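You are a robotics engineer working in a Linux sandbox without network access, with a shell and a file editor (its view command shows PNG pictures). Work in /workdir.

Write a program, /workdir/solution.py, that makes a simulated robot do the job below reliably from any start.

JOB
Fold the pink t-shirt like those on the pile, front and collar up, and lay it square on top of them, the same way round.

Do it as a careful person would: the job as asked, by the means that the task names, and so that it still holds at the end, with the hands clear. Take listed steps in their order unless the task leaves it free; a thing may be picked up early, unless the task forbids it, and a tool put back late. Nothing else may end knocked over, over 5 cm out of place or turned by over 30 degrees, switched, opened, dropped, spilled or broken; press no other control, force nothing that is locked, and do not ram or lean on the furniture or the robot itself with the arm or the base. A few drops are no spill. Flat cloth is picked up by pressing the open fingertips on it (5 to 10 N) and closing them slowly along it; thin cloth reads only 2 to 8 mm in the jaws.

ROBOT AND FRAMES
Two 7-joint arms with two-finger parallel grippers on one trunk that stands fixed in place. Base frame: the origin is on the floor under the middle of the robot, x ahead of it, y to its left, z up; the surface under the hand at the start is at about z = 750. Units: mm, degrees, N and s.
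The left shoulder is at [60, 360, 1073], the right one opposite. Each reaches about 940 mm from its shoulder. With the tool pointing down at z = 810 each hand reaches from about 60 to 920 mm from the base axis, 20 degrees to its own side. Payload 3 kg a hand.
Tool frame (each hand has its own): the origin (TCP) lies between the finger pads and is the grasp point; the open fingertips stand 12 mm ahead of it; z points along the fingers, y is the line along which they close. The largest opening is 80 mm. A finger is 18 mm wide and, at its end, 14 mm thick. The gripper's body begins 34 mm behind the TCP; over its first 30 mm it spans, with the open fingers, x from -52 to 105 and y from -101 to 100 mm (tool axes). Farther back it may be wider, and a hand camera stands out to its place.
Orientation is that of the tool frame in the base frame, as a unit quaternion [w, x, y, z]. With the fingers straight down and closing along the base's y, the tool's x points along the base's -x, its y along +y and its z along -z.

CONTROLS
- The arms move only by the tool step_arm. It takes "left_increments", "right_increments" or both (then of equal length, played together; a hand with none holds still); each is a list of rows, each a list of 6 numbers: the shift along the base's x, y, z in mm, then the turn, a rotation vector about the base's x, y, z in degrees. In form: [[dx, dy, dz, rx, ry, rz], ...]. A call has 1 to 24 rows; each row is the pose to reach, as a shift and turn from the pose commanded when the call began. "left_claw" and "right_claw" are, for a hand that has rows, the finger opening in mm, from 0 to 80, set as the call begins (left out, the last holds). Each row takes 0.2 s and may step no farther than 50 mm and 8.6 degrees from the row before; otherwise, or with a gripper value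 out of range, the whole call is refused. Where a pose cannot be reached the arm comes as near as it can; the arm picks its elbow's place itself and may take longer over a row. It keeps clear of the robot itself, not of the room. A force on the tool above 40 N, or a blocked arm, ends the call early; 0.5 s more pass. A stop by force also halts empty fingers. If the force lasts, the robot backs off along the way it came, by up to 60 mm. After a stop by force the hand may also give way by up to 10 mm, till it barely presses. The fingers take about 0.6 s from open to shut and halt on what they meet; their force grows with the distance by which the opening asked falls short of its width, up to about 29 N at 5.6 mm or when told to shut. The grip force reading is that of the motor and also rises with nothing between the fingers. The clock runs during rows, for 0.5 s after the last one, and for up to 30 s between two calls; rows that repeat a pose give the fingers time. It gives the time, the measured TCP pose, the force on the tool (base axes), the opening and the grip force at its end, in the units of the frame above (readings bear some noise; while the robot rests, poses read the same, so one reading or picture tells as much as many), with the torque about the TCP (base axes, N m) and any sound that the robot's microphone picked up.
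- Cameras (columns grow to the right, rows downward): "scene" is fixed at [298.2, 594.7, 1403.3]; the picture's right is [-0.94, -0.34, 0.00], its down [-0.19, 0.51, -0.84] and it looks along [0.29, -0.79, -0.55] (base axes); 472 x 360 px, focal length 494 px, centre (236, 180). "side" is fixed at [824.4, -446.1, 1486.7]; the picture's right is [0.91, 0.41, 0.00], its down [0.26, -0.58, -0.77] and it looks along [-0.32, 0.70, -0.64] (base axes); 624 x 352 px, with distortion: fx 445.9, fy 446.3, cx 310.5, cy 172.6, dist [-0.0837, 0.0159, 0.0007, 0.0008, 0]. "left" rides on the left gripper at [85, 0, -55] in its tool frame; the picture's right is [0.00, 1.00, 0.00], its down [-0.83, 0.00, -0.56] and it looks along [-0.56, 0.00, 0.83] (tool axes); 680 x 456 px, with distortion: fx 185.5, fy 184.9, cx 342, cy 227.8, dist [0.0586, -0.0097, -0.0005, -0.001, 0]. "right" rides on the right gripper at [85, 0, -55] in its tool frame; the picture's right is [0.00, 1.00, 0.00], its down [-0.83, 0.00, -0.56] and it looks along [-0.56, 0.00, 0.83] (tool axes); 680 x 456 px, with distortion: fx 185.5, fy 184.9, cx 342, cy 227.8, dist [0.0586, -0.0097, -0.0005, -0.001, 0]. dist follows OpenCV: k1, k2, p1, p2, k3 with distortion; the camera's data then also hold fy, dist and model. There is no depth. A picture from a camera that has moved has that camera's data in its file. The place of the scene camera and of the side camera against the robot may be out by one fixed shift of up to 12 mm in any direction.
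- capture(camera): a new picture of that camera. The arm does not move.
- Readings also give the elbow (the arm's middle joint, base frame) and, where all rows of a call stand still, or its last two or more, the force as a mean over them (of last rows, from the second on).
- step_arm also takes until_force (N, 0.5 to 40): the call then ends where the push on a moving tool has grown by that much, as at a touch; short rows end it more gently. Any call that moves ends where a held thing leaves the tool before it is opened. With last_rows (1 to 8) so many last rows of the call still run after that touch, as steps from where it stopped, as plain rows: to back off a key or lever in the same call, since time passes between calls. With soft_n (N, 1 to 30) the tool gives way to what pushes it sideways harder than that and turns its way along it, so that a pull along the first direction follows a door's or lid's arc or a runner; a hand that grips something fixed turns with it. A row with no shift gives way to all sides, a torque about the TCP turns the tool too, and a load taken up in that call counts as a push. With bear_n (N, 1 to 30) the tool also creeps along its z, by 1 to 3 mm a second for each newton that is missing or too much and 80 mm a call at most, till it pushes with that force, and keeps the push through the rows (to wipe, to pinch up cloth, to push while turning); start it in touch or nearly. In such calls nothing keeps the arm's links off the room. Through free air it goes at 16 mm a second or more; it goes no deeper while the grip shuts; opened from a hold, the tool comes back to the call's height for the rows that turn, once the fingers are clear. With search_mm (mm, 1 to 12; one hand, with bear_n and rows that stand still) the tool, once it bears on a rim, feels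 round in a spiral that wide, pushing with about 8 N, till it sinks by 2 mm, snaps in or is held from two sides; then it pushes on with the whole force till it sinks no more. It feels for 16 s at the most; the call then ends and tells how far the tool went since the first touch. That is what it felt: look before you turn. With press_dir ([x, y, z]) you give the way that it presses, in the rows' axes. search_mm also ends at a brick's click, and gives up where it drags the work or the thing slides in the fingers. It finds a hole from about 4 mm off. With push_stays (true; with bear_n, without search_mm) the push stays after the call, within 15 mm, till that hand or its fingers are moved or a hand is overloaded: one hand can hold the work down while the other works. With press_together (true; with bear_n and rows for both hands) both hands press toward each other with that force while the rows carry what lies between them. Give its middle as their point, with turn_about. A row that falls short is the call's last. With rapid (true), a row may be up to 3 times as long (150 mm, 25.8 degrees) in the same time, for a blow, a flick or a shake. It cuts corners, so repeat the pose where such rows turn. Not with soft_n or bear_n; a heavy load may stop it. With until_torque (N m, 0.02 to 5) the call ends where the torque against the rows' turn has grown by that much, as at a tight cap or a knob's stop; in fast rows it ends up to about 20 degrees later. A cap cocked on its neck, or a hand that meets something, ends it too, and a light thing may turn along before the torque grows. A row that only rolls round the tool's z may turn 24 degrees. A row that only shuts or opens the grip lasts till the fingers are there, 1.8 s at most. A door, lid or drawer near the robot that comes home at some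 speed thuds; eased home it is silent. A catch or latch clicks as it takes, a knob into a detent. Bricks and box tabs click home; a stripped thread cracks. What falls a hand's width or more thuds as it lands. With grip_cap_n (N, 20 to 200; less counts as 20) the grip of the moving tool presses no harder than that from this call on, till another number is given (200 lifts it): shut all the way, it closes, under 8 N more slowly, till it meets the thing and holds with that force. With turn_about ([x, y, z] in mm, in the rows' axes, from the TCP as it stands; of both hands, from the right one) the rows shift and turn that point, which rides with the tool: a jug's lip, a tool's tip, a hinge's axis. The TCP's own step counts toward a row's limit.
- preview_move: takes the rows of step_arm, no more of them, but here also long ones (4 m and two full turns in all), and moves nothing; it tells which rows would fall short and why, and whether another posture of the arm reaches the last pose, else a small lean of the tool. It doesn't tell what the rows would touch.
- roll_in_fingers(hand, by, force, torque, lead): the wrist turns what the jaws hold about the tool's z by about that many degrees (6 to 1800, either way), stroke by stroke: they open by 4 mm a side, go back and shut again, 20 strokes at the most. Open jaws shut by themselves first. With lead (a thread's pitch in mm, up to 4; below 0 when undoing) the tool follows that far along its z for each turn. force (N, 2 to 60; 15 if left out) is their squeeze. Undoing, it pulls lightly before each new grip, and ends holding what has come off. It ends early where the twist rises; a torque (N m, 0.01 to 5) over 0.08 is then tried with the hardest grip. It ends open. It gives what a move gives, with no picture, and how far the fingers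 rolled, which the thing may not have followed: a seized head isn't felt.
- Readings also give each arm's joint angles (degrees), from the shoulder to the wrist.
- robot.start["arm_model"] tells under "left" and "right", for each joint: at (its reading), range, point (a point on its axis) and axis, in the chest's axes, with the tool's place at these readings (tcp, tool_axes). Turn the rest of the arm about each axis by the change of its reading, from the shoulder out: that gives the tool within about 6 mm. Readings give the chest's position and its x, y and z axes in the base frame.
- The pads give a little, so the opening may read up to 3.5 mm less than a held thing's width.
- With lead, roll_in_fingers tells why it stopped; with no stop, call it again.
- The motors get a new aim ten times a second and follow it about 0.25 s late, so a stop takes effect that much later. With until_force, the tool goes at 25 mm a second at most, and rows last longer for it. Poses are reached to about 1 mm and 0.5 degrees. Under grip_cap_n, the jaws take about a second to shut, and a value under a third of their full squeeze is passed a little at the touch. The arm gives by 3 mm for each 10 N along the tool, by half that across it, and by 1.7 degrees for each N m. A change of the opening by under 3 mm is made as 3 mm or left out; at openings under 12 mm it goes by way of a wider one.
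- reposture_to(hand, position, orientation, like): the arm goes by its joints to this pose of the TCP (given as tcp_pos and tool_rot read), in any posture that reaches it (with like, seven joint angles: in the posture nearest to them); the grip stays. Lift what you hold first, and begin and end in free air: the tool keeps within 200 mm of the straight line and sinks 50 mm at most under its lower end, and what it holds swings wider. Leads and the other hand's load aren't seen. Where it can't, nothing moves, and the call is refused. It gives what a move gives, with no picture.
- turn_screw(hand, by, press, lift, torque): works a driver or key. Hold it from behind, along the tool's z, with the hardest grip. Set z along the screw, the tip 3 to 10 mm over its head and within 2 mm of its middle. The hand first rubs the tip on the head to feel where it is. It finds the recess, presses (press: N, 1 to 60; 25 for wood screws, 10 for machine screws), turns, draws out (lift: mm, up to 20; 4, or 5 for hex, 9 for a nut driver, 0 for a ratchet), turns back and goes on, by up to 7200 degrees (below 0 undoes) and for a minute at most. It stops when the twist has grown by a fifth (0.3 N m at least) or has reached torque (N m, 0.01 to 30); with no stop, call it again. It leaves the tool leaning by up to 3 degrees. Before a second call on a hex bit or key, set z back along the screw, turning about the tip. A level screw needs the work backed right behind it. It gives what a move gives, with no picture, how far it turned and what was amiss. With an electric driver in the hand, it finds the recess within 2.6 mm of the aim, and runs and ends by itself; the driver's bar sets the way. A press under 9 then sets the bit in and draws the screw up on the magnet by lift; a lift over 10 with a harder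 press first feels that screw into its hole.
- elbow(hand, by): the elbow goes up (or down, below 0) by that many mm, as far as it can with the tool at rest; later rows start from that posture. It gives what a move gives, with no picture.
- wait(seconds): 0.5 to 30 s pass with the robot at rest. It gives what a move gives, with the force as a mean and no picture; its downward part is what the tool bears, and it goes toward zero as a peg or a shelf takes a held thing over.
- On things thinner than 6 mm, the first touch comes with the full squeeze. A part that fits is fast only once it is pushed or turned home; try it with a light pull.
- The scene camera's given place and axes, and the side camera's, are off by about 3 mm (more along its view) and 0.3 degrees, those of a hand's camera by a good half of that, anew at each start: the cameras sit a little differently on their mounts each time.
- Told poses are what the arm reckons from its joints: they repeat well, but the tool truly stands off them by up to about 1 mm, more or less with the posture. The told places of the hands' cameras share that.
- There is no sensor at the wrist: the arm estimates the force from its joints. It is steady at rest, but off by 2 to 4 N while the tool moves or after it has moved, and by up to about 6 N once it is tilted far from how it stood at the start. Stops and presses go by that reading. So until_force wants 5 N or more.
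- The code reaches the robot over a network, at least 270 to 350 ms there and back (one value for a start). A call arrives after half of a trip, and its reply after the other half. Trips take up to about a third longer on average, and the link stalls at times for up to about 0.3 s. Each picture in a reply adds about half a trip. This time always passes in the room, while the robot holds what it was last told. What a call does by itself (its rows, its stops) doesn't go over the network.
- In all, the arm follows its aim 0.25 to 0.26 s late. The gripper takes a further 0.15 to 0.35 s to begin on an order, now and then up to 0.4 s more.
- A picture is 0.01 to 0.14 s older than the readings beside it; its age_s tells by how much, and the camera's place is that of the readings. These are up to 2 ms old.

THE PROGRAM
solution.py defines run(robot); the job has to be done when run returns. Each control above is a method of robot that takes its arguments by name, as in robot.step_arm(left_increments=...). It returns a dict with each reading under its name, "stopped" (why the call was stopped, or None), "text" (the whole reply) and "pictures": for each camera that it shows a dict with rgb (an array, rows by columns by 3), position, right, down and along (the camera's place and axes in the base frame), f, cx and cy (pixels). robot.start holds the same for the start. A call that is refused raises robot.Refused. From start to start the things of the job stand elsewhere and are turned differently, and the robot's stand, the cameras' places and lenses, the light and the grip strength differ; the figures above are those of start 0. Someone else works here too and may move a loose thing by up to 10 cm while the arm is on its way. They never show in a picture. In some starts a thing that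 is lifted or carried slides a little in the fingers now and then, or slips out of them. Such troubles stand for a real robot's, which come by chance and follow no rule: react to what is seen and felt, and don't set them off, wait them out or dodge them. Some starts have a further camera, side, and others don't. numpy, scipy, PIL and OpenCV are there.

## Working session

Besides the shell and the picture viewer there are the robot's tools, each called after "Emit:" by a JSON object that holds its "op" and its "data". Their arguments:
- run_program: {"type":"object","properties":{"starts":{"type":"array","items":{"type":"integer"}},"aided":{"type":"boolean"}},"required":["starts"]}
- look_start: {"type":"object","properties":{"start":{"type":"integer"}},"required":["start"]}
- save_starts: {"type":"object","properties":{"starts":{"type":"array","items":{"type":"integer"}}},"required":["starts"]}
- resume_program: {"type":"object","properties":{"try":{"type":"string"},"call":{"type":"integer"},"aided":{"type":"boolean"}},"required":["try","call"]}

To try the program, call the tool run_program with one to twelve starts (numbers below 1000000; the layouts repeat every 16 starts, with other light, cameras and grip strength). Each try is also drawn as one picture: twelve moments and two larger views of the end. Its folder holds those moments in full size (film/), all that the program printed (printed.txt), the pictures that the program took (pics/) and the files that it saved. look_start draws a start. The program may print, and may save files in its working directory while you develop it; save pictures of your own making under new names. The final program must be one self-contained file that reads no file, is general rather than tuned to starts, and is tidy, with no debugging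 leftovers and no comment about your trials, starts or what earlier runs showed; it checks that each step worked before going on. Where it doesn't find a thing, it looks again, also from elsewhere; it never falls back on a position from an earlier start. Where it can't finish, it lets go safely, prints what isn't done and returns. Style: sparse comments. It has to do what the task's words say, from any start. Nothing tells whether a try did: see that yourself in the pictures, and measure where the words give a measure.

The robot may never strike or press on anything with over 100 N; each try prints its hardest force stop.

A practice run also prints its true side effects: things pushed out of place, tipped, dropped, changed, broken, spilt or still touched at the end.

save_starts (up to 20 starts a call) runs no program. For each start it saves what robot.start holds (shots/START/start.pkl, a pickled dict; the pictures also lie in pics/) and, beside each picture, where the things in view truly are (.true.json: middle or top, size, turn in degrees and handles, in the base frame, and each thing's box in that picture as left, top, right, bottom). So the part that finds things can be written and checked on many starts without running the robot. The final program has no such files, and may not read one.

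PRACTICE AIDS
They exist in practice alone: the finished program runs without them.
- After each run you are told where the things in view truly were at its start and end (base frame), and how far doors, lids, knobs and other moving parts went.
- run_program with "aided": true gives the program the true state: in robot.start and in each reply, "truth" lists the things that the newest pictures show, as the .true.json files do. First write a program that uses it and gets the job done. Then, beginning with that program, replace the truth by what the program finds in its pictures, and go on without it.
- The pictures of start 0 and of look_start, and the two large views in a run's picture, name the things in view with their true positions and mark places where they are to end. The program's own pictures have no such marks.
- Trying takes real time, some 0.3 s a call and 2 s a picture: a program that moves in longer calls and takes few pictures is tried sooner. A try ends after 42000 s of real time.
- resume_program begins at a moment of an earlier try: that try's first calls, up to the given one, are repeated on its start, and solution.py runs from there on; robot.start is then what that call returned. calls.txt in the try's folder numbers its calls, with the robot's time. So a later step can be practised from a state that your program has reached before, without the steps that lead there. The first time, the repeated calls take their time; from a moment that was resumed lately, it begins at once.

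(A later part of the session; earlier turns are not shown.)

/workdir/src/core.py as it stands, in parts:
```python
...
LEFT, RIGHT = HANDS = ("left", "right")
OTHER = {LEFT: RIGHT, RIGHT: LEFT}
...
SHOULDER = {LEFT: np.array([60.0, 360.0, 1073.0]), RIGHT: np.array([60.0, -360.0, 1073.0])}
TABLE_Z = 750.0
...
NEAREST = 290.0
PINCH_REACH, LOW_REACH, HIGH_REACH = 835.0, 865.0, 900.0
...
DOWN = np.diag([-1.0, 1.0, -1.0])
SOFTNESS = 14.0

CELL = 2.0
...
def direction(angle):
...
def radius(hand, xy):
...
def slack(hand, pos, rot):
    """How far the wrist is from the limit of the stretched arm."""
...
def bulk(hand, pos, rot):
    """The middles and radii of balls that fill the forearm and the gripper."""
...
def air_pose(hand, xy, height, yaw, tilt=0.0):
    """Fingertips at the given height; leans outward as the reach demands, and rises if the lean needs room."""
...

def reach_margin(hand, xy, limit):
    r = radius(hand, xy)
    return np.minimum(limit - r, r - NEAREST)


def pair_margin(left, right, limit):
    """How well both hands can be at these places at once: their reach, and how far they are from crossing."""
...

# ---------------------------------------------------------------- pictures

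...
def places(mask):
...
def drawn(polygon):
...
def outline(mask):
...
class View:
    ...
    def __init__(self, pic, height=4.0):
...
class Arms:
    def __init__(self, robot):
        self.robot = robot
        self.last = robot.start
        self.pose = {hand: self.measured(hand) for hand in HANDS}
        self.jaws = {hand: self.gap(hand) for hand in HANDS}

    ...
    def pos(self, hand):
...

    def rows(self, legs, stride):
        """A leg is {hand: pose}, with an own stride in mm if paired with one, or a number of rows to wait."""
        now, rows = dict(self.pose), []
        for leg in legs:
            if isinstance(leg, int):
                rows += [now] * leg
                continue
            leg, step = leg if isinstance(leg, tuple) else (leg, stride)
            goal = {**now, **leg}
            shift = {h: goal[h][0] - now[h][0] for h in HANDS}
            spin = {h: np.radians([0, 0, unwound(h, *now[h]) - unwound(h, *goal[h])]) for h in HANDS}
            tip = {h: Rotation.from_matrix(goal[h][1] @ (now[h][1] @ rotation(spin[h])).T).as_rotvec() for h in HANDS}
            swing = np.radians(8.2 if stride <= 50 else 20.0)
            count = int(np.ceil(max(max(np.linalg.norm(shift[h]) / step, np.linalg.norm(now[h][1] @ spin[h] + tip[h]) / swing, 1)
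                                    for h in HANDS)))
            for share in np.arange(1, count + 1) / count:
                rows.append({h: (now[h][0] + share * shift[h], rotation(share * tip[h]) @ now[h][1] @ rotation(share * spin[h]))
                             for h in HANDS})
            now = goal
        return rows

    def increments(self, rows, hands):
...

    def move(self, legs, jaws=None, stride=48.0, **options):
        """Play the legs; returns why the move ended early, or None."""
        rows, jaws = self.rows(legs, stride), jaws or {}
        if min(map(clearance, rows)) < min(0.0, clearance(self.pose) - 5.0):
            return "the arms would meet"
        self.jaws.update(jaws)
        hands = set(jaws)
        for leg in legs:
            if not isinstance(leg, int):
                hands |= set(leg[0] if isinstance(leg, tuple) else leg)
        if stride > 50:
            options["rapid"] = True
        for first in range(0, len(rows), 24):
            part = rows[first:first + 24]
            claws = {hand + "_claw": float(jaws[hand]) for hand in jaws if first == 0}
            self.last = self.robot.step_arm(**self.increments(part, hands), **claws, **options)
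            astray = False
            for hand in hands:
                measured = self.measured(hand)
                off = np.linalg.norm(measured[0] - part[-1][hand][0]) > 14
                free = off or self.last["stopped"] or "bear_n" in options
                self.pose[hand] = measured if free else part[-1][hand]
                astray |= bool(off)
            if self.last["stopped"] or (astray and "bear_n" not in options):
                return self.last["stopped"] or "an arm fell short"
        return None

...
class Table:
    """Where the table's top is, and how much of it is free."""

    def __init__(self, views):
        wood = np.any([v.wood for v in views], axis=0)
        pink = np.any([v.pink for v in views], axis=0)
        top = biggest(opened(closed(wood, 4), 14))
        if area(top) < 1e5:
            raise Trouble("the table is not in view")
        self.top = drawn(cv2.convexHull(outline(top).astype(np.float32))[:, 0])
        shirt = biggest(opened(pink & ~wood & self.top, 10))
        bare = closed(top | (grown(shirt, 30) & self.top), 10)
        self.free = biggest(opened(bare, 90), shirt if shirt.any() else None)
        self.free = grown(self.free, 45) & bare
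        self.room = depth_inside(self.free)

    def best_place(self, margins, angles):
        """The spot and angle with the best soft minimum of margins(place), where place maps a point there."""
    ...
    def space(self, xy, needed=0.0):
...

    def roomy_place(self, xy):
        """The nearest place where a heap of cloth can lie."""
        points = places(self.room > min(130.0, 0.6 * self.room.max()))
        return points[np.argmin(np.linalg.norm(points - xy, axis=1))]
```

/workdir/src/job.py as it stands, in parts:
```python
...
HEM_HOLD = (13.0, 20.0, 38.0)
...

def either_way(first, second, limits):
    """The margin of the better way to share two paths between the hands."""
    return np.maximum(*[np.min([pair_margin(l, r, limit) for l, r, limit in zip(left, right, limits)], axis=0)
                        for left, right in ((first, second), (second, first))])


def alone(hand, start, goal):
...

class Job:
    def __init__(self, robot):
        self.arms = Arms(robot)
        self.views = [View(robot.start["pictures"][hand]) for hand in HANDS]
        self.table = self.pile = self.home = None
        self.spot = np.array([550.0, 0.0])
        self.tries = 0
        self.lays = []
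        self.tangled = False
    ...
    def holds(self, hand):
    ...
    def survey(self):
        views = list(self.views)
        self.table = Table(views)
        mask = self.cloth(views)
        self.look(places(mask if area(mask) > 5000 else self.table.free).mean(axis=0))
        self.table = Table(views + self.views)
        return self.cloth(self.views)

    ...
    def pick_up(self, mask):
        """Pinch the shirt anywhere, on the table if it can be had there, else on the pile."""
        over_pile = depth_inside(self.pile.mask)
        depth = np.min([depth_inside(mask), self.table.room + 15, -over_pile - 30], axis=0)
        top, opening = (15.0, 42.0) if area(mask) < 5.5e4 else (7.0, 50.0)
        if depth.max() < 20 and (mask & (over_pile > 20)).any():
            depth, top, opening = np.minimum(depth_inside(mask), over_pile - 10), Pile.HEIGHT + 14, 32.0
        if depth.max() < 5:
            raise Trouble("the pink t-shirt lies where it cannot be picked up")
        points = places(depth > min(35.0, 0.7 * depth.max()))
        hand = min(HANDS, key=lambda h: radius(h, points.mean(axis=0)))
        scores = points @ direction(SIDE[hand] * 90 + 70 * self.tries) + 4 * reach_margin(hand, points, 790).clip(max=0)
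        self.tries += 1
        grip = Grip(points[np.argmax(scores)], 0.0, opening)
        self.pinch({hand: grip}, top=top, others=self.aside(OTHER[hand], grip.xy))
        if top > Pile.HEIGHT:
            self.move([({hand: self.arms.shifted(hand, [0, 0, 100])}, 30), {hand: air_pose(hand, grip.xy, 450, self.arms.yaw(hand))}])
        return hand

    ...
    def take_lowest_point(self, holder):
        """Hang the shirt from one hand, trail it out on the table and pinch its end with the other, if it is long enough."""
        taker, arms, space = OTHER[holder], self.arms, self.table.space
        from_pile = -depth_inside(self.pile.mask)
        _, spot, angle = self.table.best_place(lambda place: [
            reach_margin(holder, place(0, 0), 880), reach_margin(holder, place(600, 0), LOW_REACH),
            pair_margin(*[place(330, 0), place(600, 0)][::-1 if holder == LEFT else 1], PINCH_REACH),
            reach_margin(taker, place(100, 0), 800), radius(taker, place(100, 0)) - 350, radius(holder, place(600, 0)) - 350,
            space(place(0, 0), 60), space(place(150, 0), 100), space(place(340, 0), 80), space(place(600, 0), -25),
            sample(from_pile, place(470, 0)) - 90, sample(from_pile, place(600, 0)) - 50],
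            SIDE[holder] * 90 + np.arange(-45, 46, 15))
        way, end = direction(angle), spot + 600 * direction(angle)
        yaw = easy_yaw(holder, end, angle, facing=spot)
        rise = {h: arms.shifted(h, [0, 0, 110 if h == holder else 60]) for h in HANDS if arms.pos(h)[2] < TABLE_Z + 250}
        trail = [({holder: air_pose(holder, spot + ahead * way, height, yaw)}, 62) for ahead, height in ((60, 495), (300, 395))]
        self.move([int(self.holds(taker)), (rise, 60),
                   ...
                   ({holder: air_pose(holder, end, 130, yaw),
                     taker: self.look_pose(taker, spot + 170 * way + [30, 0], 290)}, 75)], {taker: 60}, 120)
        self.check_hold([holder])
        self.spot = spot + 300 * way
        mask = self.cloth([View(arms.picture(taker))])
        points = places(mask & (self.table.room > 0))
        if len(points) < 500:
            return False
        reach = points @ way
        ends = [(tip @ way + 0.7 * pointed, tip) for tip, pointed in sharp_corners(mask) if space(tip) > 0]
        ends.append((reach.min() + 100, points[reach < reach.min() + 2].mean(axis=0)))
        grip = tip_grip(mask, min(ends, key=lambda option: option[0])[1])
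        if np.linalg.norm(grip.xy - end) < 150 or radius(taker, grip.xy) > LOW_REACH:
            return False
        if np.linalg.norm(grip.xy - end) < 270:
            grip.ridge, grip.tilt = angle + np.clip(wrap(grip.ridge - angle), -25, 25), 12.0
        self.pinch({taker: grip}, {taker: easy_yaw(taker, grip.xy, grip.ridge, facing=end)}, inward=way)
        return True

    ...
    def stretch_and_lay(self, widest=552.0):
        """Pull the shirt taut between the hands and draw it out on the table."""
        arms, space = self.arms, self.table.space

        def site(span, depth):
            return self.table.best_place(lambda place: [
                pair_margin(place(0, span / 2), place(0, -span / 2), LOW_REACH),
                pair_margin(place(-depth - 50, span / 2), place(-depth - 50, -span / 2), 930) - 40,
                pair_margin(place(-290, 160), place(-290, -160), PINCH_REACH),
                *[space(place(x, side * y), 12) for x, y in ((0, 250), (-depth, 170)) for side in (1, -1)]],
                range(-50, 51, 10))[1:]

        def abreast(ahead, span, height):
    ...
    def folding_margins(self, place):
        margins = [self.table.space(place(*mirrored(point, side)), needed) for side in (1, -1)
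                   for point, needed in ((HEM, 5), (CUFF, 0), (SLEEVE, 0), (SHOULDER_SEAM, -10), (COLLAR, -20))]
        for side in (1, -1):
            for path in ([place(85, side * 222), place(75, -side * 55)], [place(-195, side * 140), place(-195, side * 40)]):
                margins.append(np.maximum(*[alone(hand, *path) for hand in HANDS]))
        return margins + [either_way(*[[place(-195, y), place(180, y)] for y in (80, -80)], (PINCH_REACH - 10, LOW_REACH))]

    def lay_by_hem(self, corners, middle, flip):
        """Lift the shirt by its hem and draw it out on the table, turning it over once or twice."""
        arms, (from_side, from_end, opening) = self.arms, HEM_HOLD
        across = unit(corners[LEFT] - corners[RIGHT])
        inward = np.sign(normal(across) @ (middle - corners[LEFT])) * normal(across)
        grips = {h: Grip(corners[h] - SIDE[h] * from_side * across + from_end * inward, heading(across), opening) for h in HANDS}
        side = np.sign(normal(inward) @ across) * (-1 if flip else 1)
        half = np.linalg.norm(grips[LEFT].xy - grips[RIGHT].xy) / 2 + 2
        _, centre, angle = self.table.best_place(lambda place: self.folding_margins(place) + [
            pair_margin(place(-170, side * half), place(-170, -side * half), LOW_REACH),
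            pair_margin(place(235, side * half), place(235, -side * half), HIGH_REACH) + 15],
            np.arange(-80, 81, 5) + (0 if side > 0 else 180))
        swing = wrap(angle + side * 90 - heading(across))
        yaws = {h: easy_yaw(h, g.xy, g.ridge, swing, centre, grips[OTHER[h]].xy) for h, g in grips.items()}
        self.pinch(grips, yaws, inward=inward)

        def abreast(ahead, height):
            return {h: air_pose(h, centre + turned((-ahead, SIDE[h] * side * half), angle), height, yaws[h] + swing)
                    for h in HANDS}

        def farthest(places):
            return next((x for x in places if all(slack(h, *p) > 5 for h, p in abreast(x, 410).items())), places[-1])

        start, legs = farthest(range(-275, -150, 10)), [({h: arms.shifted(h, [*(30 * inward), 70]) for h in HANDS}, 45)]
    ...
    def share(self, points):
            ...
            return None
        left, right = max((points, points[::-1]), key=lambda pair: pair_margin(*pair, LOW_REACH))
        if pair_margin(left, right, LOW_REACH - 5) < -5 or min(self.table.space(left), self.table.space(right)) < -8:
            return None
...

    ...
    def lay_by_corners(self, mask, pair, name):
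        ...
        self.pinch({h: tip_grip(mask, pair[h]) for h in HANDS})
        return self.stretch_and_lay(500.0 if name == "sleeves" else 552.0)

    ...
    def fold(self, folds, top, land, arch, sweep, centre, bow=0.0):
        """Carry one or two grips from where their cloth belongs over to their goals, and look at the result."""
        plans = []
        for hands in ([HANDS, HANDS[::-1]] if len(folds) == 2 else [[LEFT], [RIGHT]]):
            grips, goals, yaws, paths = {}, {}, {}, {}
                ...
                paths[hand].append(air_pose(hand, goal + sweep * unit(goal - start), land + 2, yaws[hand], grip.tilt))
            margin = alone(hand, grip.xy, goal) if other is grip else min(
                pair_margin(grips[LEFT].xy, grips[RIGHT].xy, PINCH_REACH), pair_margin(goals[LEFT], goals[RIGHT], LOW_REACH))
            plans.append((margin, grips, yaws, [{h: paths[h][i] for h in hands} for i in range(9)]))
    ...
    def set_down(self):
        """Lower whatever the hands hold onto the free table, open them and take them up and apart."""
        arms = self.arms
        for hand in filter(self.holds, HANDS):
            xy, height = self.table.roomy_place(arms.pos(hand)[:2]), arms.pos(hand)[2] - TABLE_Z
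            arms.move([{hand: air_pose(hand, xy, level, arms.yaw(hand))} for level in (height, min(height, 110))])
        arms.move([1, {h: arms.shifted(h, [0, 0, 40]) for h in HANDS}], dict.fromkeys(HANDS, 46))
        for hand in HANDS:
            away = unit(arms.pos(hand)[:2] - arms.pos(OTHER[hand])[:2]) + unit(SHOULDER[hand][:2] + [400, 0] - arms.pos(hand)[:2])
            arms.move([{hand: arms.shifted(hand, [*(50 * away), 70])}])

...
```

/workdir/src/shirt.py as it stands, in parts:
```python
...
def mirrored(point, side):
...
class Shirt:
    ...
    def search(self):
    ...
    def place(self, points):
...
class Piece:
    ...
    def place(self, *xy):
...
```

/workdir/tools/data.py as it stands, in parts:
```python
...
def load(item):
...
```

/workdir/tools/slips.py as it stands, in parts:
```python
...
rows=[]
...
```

View /workdir/v/a.png

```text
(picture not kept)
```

```bash
cd /workdir && for s in 180 184; do echo == $s; grep -B7 'MISHAP' runs/023_start$s/log.txt | cut -c1-175; done; echo == 178;  grep -B7 'MISHAP' runs/023_start178/log.txt | cut -c1-175
```

```text
== 180
  TRUNK err 20.0 [731.2,267.8] 172.7 scale [49.4,137.3]
#24 press<pinch t=70.4 +3.9 8r 41s l [856,517,764] f[2,1,3] g42.2 j3=-16 | r [726,52,765] f[0,-3,6] g42.1 j3=10 
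#25 press<pinch t=71.4 +1.0 1r 64s l [856,517,764] f[0,0,6] g42.4 j3=-16 | r [726,52,765] f[1,-3,6] g42.1 j3=10 
#26 pinch<lay_by_corners t=77.3 +5.9 1r 339s l [856,518,764] f[-2,1,7] g3.8 j3=-16 | r [725,53,764] f[0,0,5] g5.0 j3=10 
  place 44.2 [810,280] -10
#27 stretch_and_lay<lay_by_corners t=80.8 +3.5 9r 136s l [501,549,1151] f[2,-2,-1] g3.8 j3=-8 | r [431,133,1151] f[1,-1,-1] g4.6 j3=22 
#28 stretch_and_lay<lay_by_corners t=83.9 +3.1 12r 152s l [510,595,1152] f[-1,0,-1] g3.8 j3=-11 | r [422,87,1151] f[1,-1,-1] g0.0 j3=21 stopped in row 10 (right hand): the for
  MISHAP the cloth slipped out
--
#29 take_lowest_point<open_out t=91.3 +7.4 24r 361s l [430,479,892] f[-1,-2,0] g3.7 j3=-8 | r [651,87,1052] f[0,0,-1] g60.5 j3=7 
#30 cap right [[437,457,884],[508,412,752],[573,127,751],[561,327,751]] neck [583,245,758] open 0.29 top 903.0
#31 press<pinch t=94.3 +3.0 8r 129s r [525,112,764] f[0,-1,3] g42.6 j3=13 
#32 pinch<take_lowest_point t=100.2 +5.9 1r 360s r [525,112,764] f[0,-1,4] g5.4 j3=13 
  place 44.2 [810,280] -10
#33 stretch_and_lay<open_out t=103.2 +3.0 6r 126s l [497,528,1151] f[-2,-1,-1] g3.7 j3=-13 | r [431,154,1152] f[1,-1,0] g5.1 j3=24 
#34 stretch_and_lay<open_out t=106.6 +3.4 15r 144s l [506,582,1151] f[1,-2,-1] g3.7 j3=-17 | r [422,100,1153] f[1,-1,0] g0.0 j3=23 stopped in row 11 (left hand): the force on 
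  MISHAP the cloth slipped out
--
  SHIRT err 3.8 [807.5,263.7] 128.6 scale [104.4,100.4] crease [219.1,35.5] area 91.4
  TRUNK err 26.1 [734.5,295.7] 344.4 scale [64.8,103.1]
#65 press<pinch t=183.1 +5.0 13r 82s l [867,490,767] f[-3,-2,5] g42.2 j3=-5 | r [569,197,764] f[0,-1,4] g42.2 j3=9 
#66 pinch<lay_by_corners t=188.9 +5.8 1r 488s l [868,490,767] f[-2,-2,6] g6.4 j3=-5 | r [569,197,764] f[1,0,3] g4.8 j3=9 
  place 44.2 [810,280] -10
#67 stretch_and_lay<lay_by_corners t=192.3 +3.4 7r 201s l [501,537,1152] f[0,-2,0] g6.2 j3=-8 | r [432,144,1150] f[0,-1,0] g4.6 j3=23 
#68 stretch_and_lay<lay_by_corners t=195.2 +2.9 9r 210s l [509,580,1152] f[0,1,-1] g6.2 j3=-11 | r [424,101,1150] f[0,-1,0] g0.0 j3=22 stopped in row 9 (right hand): the force
  MISHAP the cloth slipped out
== 184
  SHIRT err 8.6 [793.2,184.6] 64.3 scale [98.1,86] crease [275.9,13.7] area 65.7
  TRUNK err 8.6 [715.6,186.8] 255.8 scale [96.6,54.1]
#25 press<pinch t=62.2 +4.0 7r 29s l [835,371,764] f[-3,0,4] g41.7 j3=-8 | r [595,78,765] f[-2,0,6] g42.5 j3=7 
#26 pinch<lay_by_corners t=68.0 +5.8 1r 294s l [835,371,764] f[-2,0,4] g5.5 j3=-8 | r [595,78,765] f[-2,-1,6] g4.7 j3=7 
  place 58.6 [750,190] -20
#27 stretch_and_lay<lay_by_corners t=70.8 +2.8 9r 168s l [480,479,1152] f[-1,-2,-1] g5.1 j3=-6 | r [358,142,1152] f[-2,1,0] g4.7 j3=26 
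#28 stretch_and_lay<lay_by_corners t=73.0 +2.2 17r 101s l [490,503,1152] f[-2,0,0] g5.1 j3=-8 | r [350,118,1152] f[0,0,1] g0.0 j3=26 stopped in row 6 (left hand): the force on
  MISHAP the cloth slipped out
== 178
#14 take_lowest_point<open_out t=40.5 +2.4 4r 97s l [813,82,893] f[1,0,-2] g5.3 j3=20 | r [542,-222,1052] f[1,-1,1] g60.3 j3=13 
#15 cap right [[610,-83,765],[647,-238,752],[534,-143,751],[816,84,876]] neck [713,15,751] open 0.39 top 901.0
#16 press<pinch t=43.8 +3.3 10r 168s r [620,-253,765] f[1,0,6] g42.3 j3=11 
#17 pinch<take_lowest_point t=49.6 +5.8 1r 301s r [620,-254,765] f[2,2,5] g5.5 j3=11 
  place 80.7 [760,-250] 10
#18 stretch_and_lay<open_out t=53.0 +3.4 8r 135s l [381,-122,1152] f[1,-1,0] g5.3 j3=33 | r [450,-503,1152] f[0,1,0] g5.3 j3=3 
#19 stretch_and_lay<open_out t=57.1 +4.1 14r 131s l [367,-41,1153] f[1,-1,-2] g5.3 j3=29 | r [464,-583,1152] f[1,0,2] g0.0 j3=-1 stopped in row 14 (right hand): the held thing
  MISHAP the cloth slipped out
```

```bash
cd /workdir && cat tools/slips.py; python tools/slips.py 020 021 023 | cut -c1-170
```

```text
import sys,re,glob; sys.path.insert(0,'/workdir/tools')
from top import *
exec(''.join(open('/workdir/src/%s.py'%n).read() for n in('core','shirt')))
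rows=[]
for run in sys.argv[1:]:
  for d in sorted(glob.glob('/workdir/runs/%s_*'%run)):
    L=open(d+'/log.txt').read().split('\n'); grip={}; cap=None
    for i,l in enumerate(L):
        m=re.match(r'#(\d+) (\S+)',l)
        if not m: continue
        f=glob.glob(d+'/cap%03d_*.pkl'%int(m[1])) or ([] if m[2]=='cap' else glob.glob(d+'/cap%03d_*.pkl'%(int(m[1])-1)))
        if f: cap=f[0]
        hs={h:(eval(p),float(g)) for h,p,g in re.findall(r'([lr]) (\[[^\]]*\]) f\S+ g(\S+)',l)}
        if m[2].startswith('pinch'):
            for h in hs: grip[h]=(cap,hs[h][0],hs[h][1],m[2].split('<')[1])
        if m[2].startswith('stretch') and ('changed by' in l or 'the held' in l or 'the he' in l):
            nxt=L[i+1] if L[i+1].startswith('#') else l
            nh={h:float(g) for h,p,g in re.findall(r'([lr]) (\[[^\]]*\]) f\S+ g(\S+)',nxt)}
            for h in 'lr':
                c,p,g,w=grip[h]; t=pickle.load(open(c,'rb'))[1]; C=np.array(t['own_corners'])[:,:2]; dd=np.linalg.norm(C-p[:2],axis=1)
                lost=min(hs[h][1],nh.get(h,9))<0.7
                rows.append((lost,d[-3:]+h,c,p,g,w,'HHSS'[dd.argmin()],dd.min(),np.linalg.norm(np.subtract(hs['l'][0],hs['r'][0]))))
for k in 'HS':
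    print(k,'held',sorted((int(r[7])) for r in rows if r[6]==k and not r[0]))
for r in rows:
    if r[0]: print(r[1],r[4],r[5],r[6],int(r[7]),'span',int(r[8]))
ims=[];names=[]
for r in [r for r in rows if r[0]]+[r for r in rows if not r[0] and r[6]=='S'][:16]:
    im=top(r[2],200/230,200,centre=np.array(r[3][:2])); cv2.drawMarker(im,(115,115),(255,255,255),0,12,1); ims.append(im); names.append(('LOST ' if r[0] else '')+r[1]+' %.1f'%r[4])
cv2.imwrite('/workdir/v/a.png',sheet(ims[:24],8,230,names[:24]))
H held [3, 5, 6, 6, 7, 8, 8, 9, 9, 10, 10, 11, 11, 11, 12, 12, 13, 13, 13, 14, 14, 15, 16, 18, 18, 19, 19, 19, 19, 20, 21, 22, 22, 22, 22, 22, 22, 22, 23, 23, 23, 24, 25,
S held [0, 1, 2, 3, 3, 4, 5, 6, 6, 6, 7, 7, 7, 7, 7, 7, 7, 8, 8, 8, 8, 9, 9, 9, 9, 9, 9, 9, 9, 9, 9, 10, 10, 10, 10, 10, 10, 10, 10, 10, 11, 11, 11, 11, 11, 11, 12, 12, 1
146l 4.8 lay_by_corners S 18 span 443
149r 4.3 lay_by_corners S 11 span 496
153r 4.8 lay_by_corners S 9 span 520
161l 4.4 take_lowest_point H 12 span 560
161r 5.4 lay_by_corners S 18 span 520
162r 4.1 take_lowest_point H 12 span 560
164r 5.2 lay_by_corners S 21 span 517
164r 5.5 lay_by_corners H 30 span 486
178r 5.5 take_lowest_point H 31 span 550
180r 5.0 lay_by_corners S 14 span 515
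180r 5.4 take_lowest_point S 50 span 489
180r 4.8 lay_by_corners S 12 span 486
184r 4.7 lay_by_corners S 16 span 409
```

```bash
cd /workdir && cat >> tools/slips.py <<'EOF'
G=np.array([(r[4],r[0],r[1][-1]=='r',r[6]=='S',r[8]) for r in rows],float)
for lo,hi in((0,3),(3,4),(4,4.5),(4.5,5),(5,5.6),(5.6,6.5),(6.5,30)):
    for h in(0,1):
        k=(G[:,0]>=lo)&(G[:,0]<hi)&(G[:,2]==h); print('gap',lo,hi,'LR'[h],k.sum(),'lost',int(G[k,1].sum()),end=' | ')
    print()
import collections
by=collections.defaultdict(list)
for a,b in zip(rows[::2],rows[1::2]): by[a[1][:3]].append('%s%s%.1f/%s%s%.1f:%d'%('*'*a[0],a[6],a[4],'*'*b[0],b[6],b[4],a[8]))
for k in by: print(k,*by[k])
EOF
python tools/slips.py 017 020 021 023 | tail -56 | cut -c1-170
```

```text
180r 5.4 take_lowest_point S 50 span 489
180r 4.8 lay_by_corners S 12 span 486
184r 4.7 lay_by_corners S 16 span 409
gap 0 3 L 3 lost 0 | gap 0 3 R 3 lost 0 | 
gap 3 4 L 28 lost 0 | gap 3 4 R 34 lost 0 | 
gap 4 4.5 L 25 lost 1 | gap 4 4.5 R 32 lost 2 | 
gap 4.5 5 L 39 lost 1 | gap 4.5 5 R 33 lost 4 | 
gap 5 5.6 L 17 lost 0 | gap 5 5.6 R 20 lost 7 | 
gap 5.6 6.5 L 11 lost 0 | gap 5.6 6.5 R 7 lost 0 | 
gap 6.5 30 L 11 lost 0 | gap 6.5 30 R 5 lost 0 | 
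128 S6.0/S3.7:509
129 H5.0/S5.4:530 S4.3/S6.5:473
130 S5.4/H3.8:502 S5.3/S4.6:485 S4.6/S5.6:494
133 S4.6/S4.6:505
134 S5.1/H4.5:485 S3.4/H4.5:484 H1.8/S3.4:493
135 S6.4/H2.8:533 S6.8/S4.2:477 S3.8/*S4.6:521
137 S4.7/H4.3:530 S4.7/H4.3:534 S4.3/S4.3:493
138 S4.8/*S5.4:487 S4.8/S5.1:459 S4.5/H4.5:362 S6.6/H3.9:529 S4.2/H6.0:395 H4.2/S4.5:528
139 S4.3/S4.3:532 H2.7/H3.5:308 H3.5/S4.3:552 S3.5/S4.7:497
140 H3.9/S7.5:443 H6.1/S6.6:487 H3.6/S4.4:560 S4.4/S4.1:498
141 S4.8/H2.5:530 S5.3/S4.5:487 H4.5/S5.9:441
143 S7.8/S3.5:472
144 H3.5/S5.1:528 H3.2/S5.1:555 S3.8/S4.8:513 S4.2/S3.8:503
145 H5.6/S5.0:513 H4.5/S3.9:439 S3.1/S3.4:499
146 S6.1/H3.7:537 S6.5/S5.1:488 H4.8/S5.1:526 *S4.8/S4.8:443 H3.4/S4.8:493
148 H3.0/S4.8:523 S6.3/S3.3:377 H5.2/S4.4:475 S4.8/H4.4:548 S4.4/S4.1:453
149 S5.9/H3.1:523 S4.5/*S4.3:496 H4.8/S4.3:532 S4.5/S5.3:460
150 S4.0/H4.8:519 S4.9/H3.2:502 S3.8/S4.4:489 S7.2/H5.9:424 S4.6/S4.6:410
151 S5.2/H4.2:539 H3.6/H3.1:281
152 H3.4/S4.8:506 H3.8/S5.7:473 S4.6/S4.8:404
153 S4.8/H3.9:525 S3.8/*S4.8:520 H2.9/S4.1:559 S4.9/S3.5:477
156 H4.7/S7.4:428 H4.3/S7.8:500 S4.7/S3.1:505
157 S4.6/S4.2:467
159 S5.0/S3.6:503
160 H4.2/S4.8:517 H3.5/S4.1:532 S4.8/S3.0:510
161 *H4.4/S3.7:560 S4.8/*S5.4:520 S4.4/H3.7:553 S3.7/S4.8:505
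162 S4.0/*H4.1:560 S4.0/H3.2:546 S4.9/H2.5:525 S3.8/S3.8:514
164 H4.4/S4.1:531 H4.1/*S5.2:517 H4.1/S4.4:471 H6.3/S4.1:400 S4.8/H4.8:501 S4.8/*H5.5:486 S4.8/H5.9:448
165 S4.0/S4.5:498
166 S4.6/H5.2:465 S5.2/S4.4:474
168 H4.1/S5.2:527 H3.7/S4.4:492 S4.4/S3.7:477
169 S7.2/H4.5:511 S4.5/S4.4:513
173 S4.8/H4.5:504 S4.5/H3.2:501 S4.2/S3.8:485
175 S6.1/H4.4:481 S5.1/S4.1:485
176 S4.8/S3.6:497
178 S5.3/*H5.5:550 S4.8/S4.8:475
179 S6.9/S5.0:478
180 H4.8/S5.1:513 H3.8/*S5.0:515 H3.8/*S5.4:489 S6.4/*S4.8:486 S5.4/S3.7:478
181 S5.0/H6.2:507 S3.7/S4.3:516 S3.9/H4.6:374
183 S6.4/S4.2:466
184 H4.7/H3.1:421 H5.5/*S4.7:409 H5.5/S4.7:380 H5.1/S4.7:363 S3.5/S5.1:544 S4.3/S3.5:526
186 S6.5/H4.6:543 S5.0/S4.2:469
187 S4.3/H3.6:493 S6.5/S3.6:479
189 S6.7/S4.6:478 S4.6/S4.1:481
190 S4.3/H3.5:519 S3.9/H3.9:551 S3.1/S4.3:480
191 S7.3/S4.8:462
```

View /workdir/v/a.png

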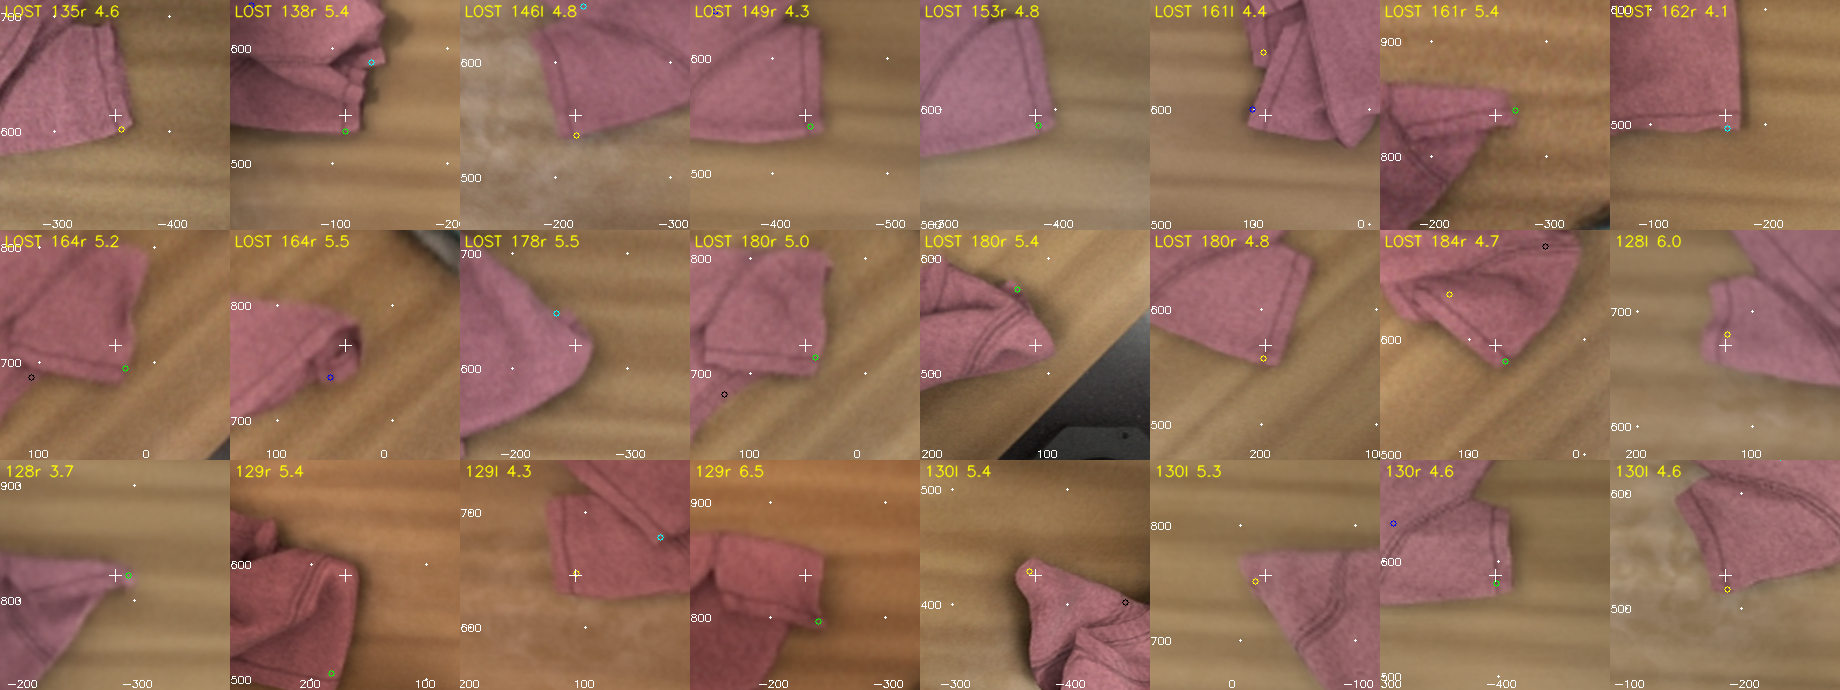

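```bash
cd /workdir && cat tools/decide.py; python - <<'EOF'
import pickle
R=pickle.load(open('/workdir/v/decide.pkl','rb')); print(len(R), sorted(set(r['run'] for r in R))[:3], R[0].keys(), R[0]['table'].keys())
exec(open('/workdir/src/core.py').read())
for h,xy in (('right',(881,-258)),('left',(813,22))):
  for yaw in (105,-75):
    p,r=air_pose(h,xy,405,yaw); c,s=bulk(h,p,r); print(h,yaw,p.round(),np.degrees(np.arccos(-r[2,2])).round(),(c[:,0]+s).max().round(), np.argmax(c[:,0]+s)//8)
EOF
```

```text
# decide.py RUNS: cache masks of all spreading decisions
import sys,re,glob,pickle,os
sys.path.insert(0,'/workdir/tools')
from multiprocessing import Pool
exec(''.join(open('/workdir/src/%s.py'%n).read() for n in('core','shirt','job')))
def one(d):
    s=int(d.split('start')[1]); st=pickle.load(open('/workdir/shots/%d/start.pkl'%(s%16),'rb'))
    V=lambda n:[pickle.load(open(d+f,'rb')) for f in ('/cap%03d_left.pkl'%(n-1),'/cap%03d_right.pkl'%n)]
    j=Job.__new__(Job); j.table=Table([View(st['pictures'][h]) for h in HANDS]+[View(c[0]) for c in V(3)])
    L=open(d+'/log.txt').read().split('\n'); out=[]; prev=''
    for i,l in enumerate(L):
        m=re.match(r'#(\d+) cap right',l)
        if m: n=int(m[1])
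        m=re.match(r'#(\d+) (\S+) t=([\d.]+)',l)
        if m:
            t=float(m[3])
            if not m[2].startswith('look'): prev=m[2]
        if l.startswith('  SHIRT') and n>5 and os.path.exists(d+'/cap%03d_left.pkl'%(n-1)):
            nxt=next((x.split()[1] for x in L[i:] if x.startswith('#')),'')
            nx2=next((x.split()[1] for x in L[i:] if 'pinch<' in x and not 'press' in x),'')
            c=V(n); j.views=[View(x[0]) for x in c]; m=j.cloth(j.views)
            if area(m)<8000: continue
            sh=Shirt(m)
            out.append(dict(run=d,start=s,n=n,t=t,prev=prev,nxt=nx2,shirt=sh.__dict__,truth=c[1][1],front=j.front_up(m),table=j.table.__dict__))
    return out
if __name__=='__main__':
    ds=[d for r in sys.argv[1:] for d in sorted(glob.glob('/workdir/runs/%s_*'%r))]
    with Pool(6) as p: R=sum(p.map(one,ds),[])
    pickle.dump(R,open('/workdir/v/decide.pkl','wb')); print(len(R))
169 ['/workdir/runs/017_start128', '/workdir/runs/017_start129', '/workdir/runs/017_start130'] dict_keys(['run', 'start', 'n', 't', 'prev', 'nxt', 'shirt', 'truth', 'front', 'table']) dict_keys(['top', 'free', 'room'])
right 105 [ 876. -259. 1166.] 24.0 944.0 3
right -75 [ 876. -259. 1166.] 24.0 944.0 3
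left 105 [ 809.   24. 1166.] 24.0 880.0 3
left -75 [ 809.   24. 1166.] 24.0 880.0 3
```

```bash
cd /workdir && (python tools/decide.py 020 021 023 > v/decide.txt 2>&1 &) ; sleep 2; python - <<'EOF'
import re
c=open('/workdir/src/core.py').read(); j=open('/workdir/src/job.py').read()
def sub(s,a,b,n=1):
    assert s.count(a)==n,(a,s.count(a)); return s.replace(a,b)
# reach moves into Table, with the wall
a=c.index('def reach_margin'); b=c.index('# ---------------------------------------------------------------- pictures')
c=c[:a]+c[b:]
c=sub(c,'''SOFTNESS = 14.0
''','''HAND_RADIUS, WALL_GAP = 95.0, 14.0
SOFTNESS = 14.0
''')
c=sub(c,'''    def __init__(self, robot):
        self.robot = robot
''','''    def __init__(self, robot):
        self.robot = robot
        self.table = None
''')
c=sub(c,'''    def rows(self, legs, stride):''','''    def off_wall(self, hand, pos, rot):
        if self.table is None:
            return pos, rot
        middles, sizes = bulk(hand, pos, rot)
        excess = max(WALL_GAP - (self.table.to_wall(middles[:, :2]) - sizes).min(), 0.0)
        return pos - excess * np.append(self.table.back, 0.0), rot

    def rows(self, legs, stride):''')
c=sub(c,'''            now = goal
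        return rows
''','''            now = goal
        return [{h: self.off_wall(h, *row[h]) for h in HANDS} for row in rows]
''')
c=sub(c,"def move(self, legs, jaws=None, stride=48.0, **options):","def move(self, legs, jaws=None, stride=47.0, **options):")
c=sub(c,'''"""Where the table's top is, and how much of it is free."""''','''"""Where the table's top is, how much of it is free, and where the wall behind it stands."""''')
c=sub(c,'''        self.top = drawn(cv2.convexHull(outline(top).astype(np.float32))[:, 0])
''','''        hull = cv2.convexHull(outline(top).astype(np.float32))[:, 0]
        middle, size, angle = cv2.minAreaRect(hull)
        across = direction(angle + 90.0 * (size[0] > size[1]))
        self.top, self.back = drawn(hull), np.sign(across @ middle) * across
        self.wall = self.back @ middle + min(size) / 2
''')
c=sub(c,'''    def roomy_place(self, xy):''','''    def to_wall(self, xy):
        return self.wall - xy @ self.back

    def reach(self, hand, xy, limit):
        r = radius(hand, xy)
        return np.min([limit - r, r - NEAREST, self.to_wall(xy) - HAND_RADIUS], axis=0)

    def path_reach(self, hand, start, goal):
        return np.minimum(self.reach(hand, start, PINCH_REACH), self.reach(hand, goal, LOW_REACH))

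    def pair_reach(self, left, right, limit):
        """How well both hands can be at these places at once: their reach, and how far they are from crossing."""
        rays = [(left + right) / 2 - SHOULDER[hand][:2] for hand in HANDS]
        ahead = sum(ray / np.linalg.norm(ray, axis=-1, keepdims=True).clip(min=1) for ray in rays)
        apart = left - right
        abreast = (ahead[..., 0] * apart[..., 1] - ahead[..., 1] * apart[..., 0]) / np.linalg.norm(ahead, axis=-1).clip(min=0.1)
        return np.min([self.reach(LEFT, left, limit), self.reach(RIGHT, right, limit), 0.8 * (abreast - 55.0)], axis=0)

    def shared_reach(self, first, second, limits):
        """The margin of the better way to share two paths between the hands."""
        return np.maximum(*[np.min([self.pair_reach(*stop) for stop in zip(left, right, limits)], axis=0)
                            for left, right in ((first, second), (second, first))])

    def roomy_place(self, xy):''')
a=j.index('def either_way'); b=j.index('class Job:')
j=j[:a]+j[b:]
j=sub(j,"        self.table = Table(views + self.views)\n","        self.table = self.arms.table = Table(views + self.views)\n")
j=sub(j,"4 * reach_margin(hand, points, 790)","4 * self.table.reach(hand, points, 790)")
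j=sub(j,"taker, arms, space = OTHER[holder], self.arms, self.table.space\n","taker, arms, space, reach = OTHER[holder], self.arms, self.table.space, self.table.reach\n")
j=sub(j,"            reach_margin(holder, place(0, 0), 880), reach_margin(holder, place(600, 0), LOW_REACH),\n            pair_margin(*[","            reach(holder, place(0, 0), 880), reach(holder, place(600, 0), LOW_REACH),\n            self.table.pair_reach(*[")
j=sub(j,"reach_margin(taker, place(100, 0), 800)","reach(taker, place(100, 0), 800)")
j=sub(j,"        reach = points @ way\n","        along = points @ way\n")
j=sub(j,"ends.append((reach.min() + 100, points[reach < reach.min() + 2].mean(axis=0)))","ends.append((along.min() + 100, points[along < along.min() + 2].mean(axis=0)))")
j=sub(j,"        arms, space = self.arms, self.table.space\n\n        def site","        arms, space, pair_reach = self.arms, self.table.space, self.table.pair_reach\n\n        def site")
j=sub(j,"""                pair_margin(place(0, span / 2), place(0, -span / 2), LOW_REACH),
                pair_margin(place(-depth - 50, span / 2), place(-depth - 50, -span / 2), 930) - 40,
                pair_margin(place(-290, 160)""","""                pair_reach(place(0, span / 2), place(0, -span / 2), LOW_REACH),
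                pair_reach(place(-depth - 50, span / 2), place(-depth - 50, -span / 2), 930) - 40,
                pair_reach(place(-290, 160)""")
j=sub(j,"""        margins = [self.table.space(place(*mirrored(point, side)), needed) for side in (1, -1)
""","""        table = self.table
        margins = [table.space(place(*mirrored(point, side)), needed) for side in (1, -1)
""")
j=sub(j,"np.maximum(*[alone(hand, *path) for hand in HANDS])","np.maximum(*[table.path_reach(hand, *path) for hand in HANDS])")
j=sub(j,"[either_way(*[[place(-195, y), place(180, y)] for y in (80, -80)]","[table.shared_reach(*[[place(-195, y), place(180, y)] for y in (80, -80)]")
j=sub(j,"""        arms, (from_side, from_end, opening) = self.arms, HEM_HOLD""","""        arms, table, (from_side, from_end, opening) = self.arms, self.table, HEM_HOLD""")
j=sub(j,"_, centre, angle = self.table.best_place(lambda place: self.folding_margins","_, centre, angle = table.best_place(lambda place: self.folding_margins")
j=sub(j,"            pair_margin(place(-170,","            table.pair_reach(place(-170,")
j=sub(j,"            pair_margin(place(235,","            table.pair_reach(place(235,")
j=sub(j,"""        def farthest(places):
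            return next((x for x in places if all(slack(h, *p) > 5 for h, p in abreast(x, 410).items())), places[-1])
""","""        def fits(ahead):
            return all(slack(h, *pose) > 5 and table.to_wall(pose[0][:2]) > HAND_RADIUS - 5 for h, pose in abreast(ahead, 410).items())

        def farthest(choices):
            return next(filter(fits, choices), choices[-1])
""")
j=sub(j,"""        left, right = max((points, points[::-1]), key=lambda pair: pair_margin(*pair, LOW_REACH))
        if pair_margin(left, right, LOW_REACH - 5) < -5 or min(self.table.space(left), self.table.space(right)) < -8:""",
"""        table = self.table
        left, right = max((points, points[::-1]), key=lambda pair: table.pair_reach(*pair, LOW_REACH))
        if table.pair_reach(left, right, LOW_REACH - 5) < -5 or min(table.space(left), table.space(right)) < -8:""")
j=sub(j,"""        plans = []
        for hands in""","""        plans, pair_reach = [], self.table.pair_reach
        for hands in""")
j=sub(j,"margin = alone(hand, grip.xy, goal) if other is grip else min(\n                pair_margin(grips[LEFT].xy, grips[RIGHT].xy, PINCH_REACH), pair_margin(","margin = self.table.path_reach(hand, grip.xy, goal) if other is grip else min(\n                pair_reach(grips[LEFT].xy, grips[RIGHT].xy, PINCH_REACH), pair_reach(")
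j=sub(j,'500.0 if name == "sleeves"','480.0 if name == "sleeves"')
j=sub(j,"""        arms = self.arms
        for hand in filter(self.holds, HANDS):
            xy, height = self.table.roomy_place(arms.pos(hand)[:2]), arms.pos(hand)[2] - TABLE_Z
            arms.move([{hand: air_pose(hand, xy, level, arms.yaw(hand))} for level in (height, min(height, 110))])
""","""        arms = self.arms
        held = {h: arms.pos(h) - [0, 0, TABLE_Z] for h in HANDS if self.holds(h)}
        if held:
            middle = np.mean(list(held.values()), axis=0)[:2]
            shift = self.table.roomy_place(middle) - middle
            arms.move([{h: air_pose(h, pos[:2] + shift, min(pos[2], level), arms.yaw(h)) for h, pos in held.items()}
                       for level in (np.inf, 110)])
""")
assert not re.search('pair_margin|reach_margin|alone\(|either_way',j+c)
open('/workdir/src/core_new.py','w').write(c); open('/workdir/src/job_new.py','w').write(j)
EOF
sleep 120; cat v/decide.txt
```

```text
166<stdin>:119: SyntaxWarning: invalid escape sequence '\('
```

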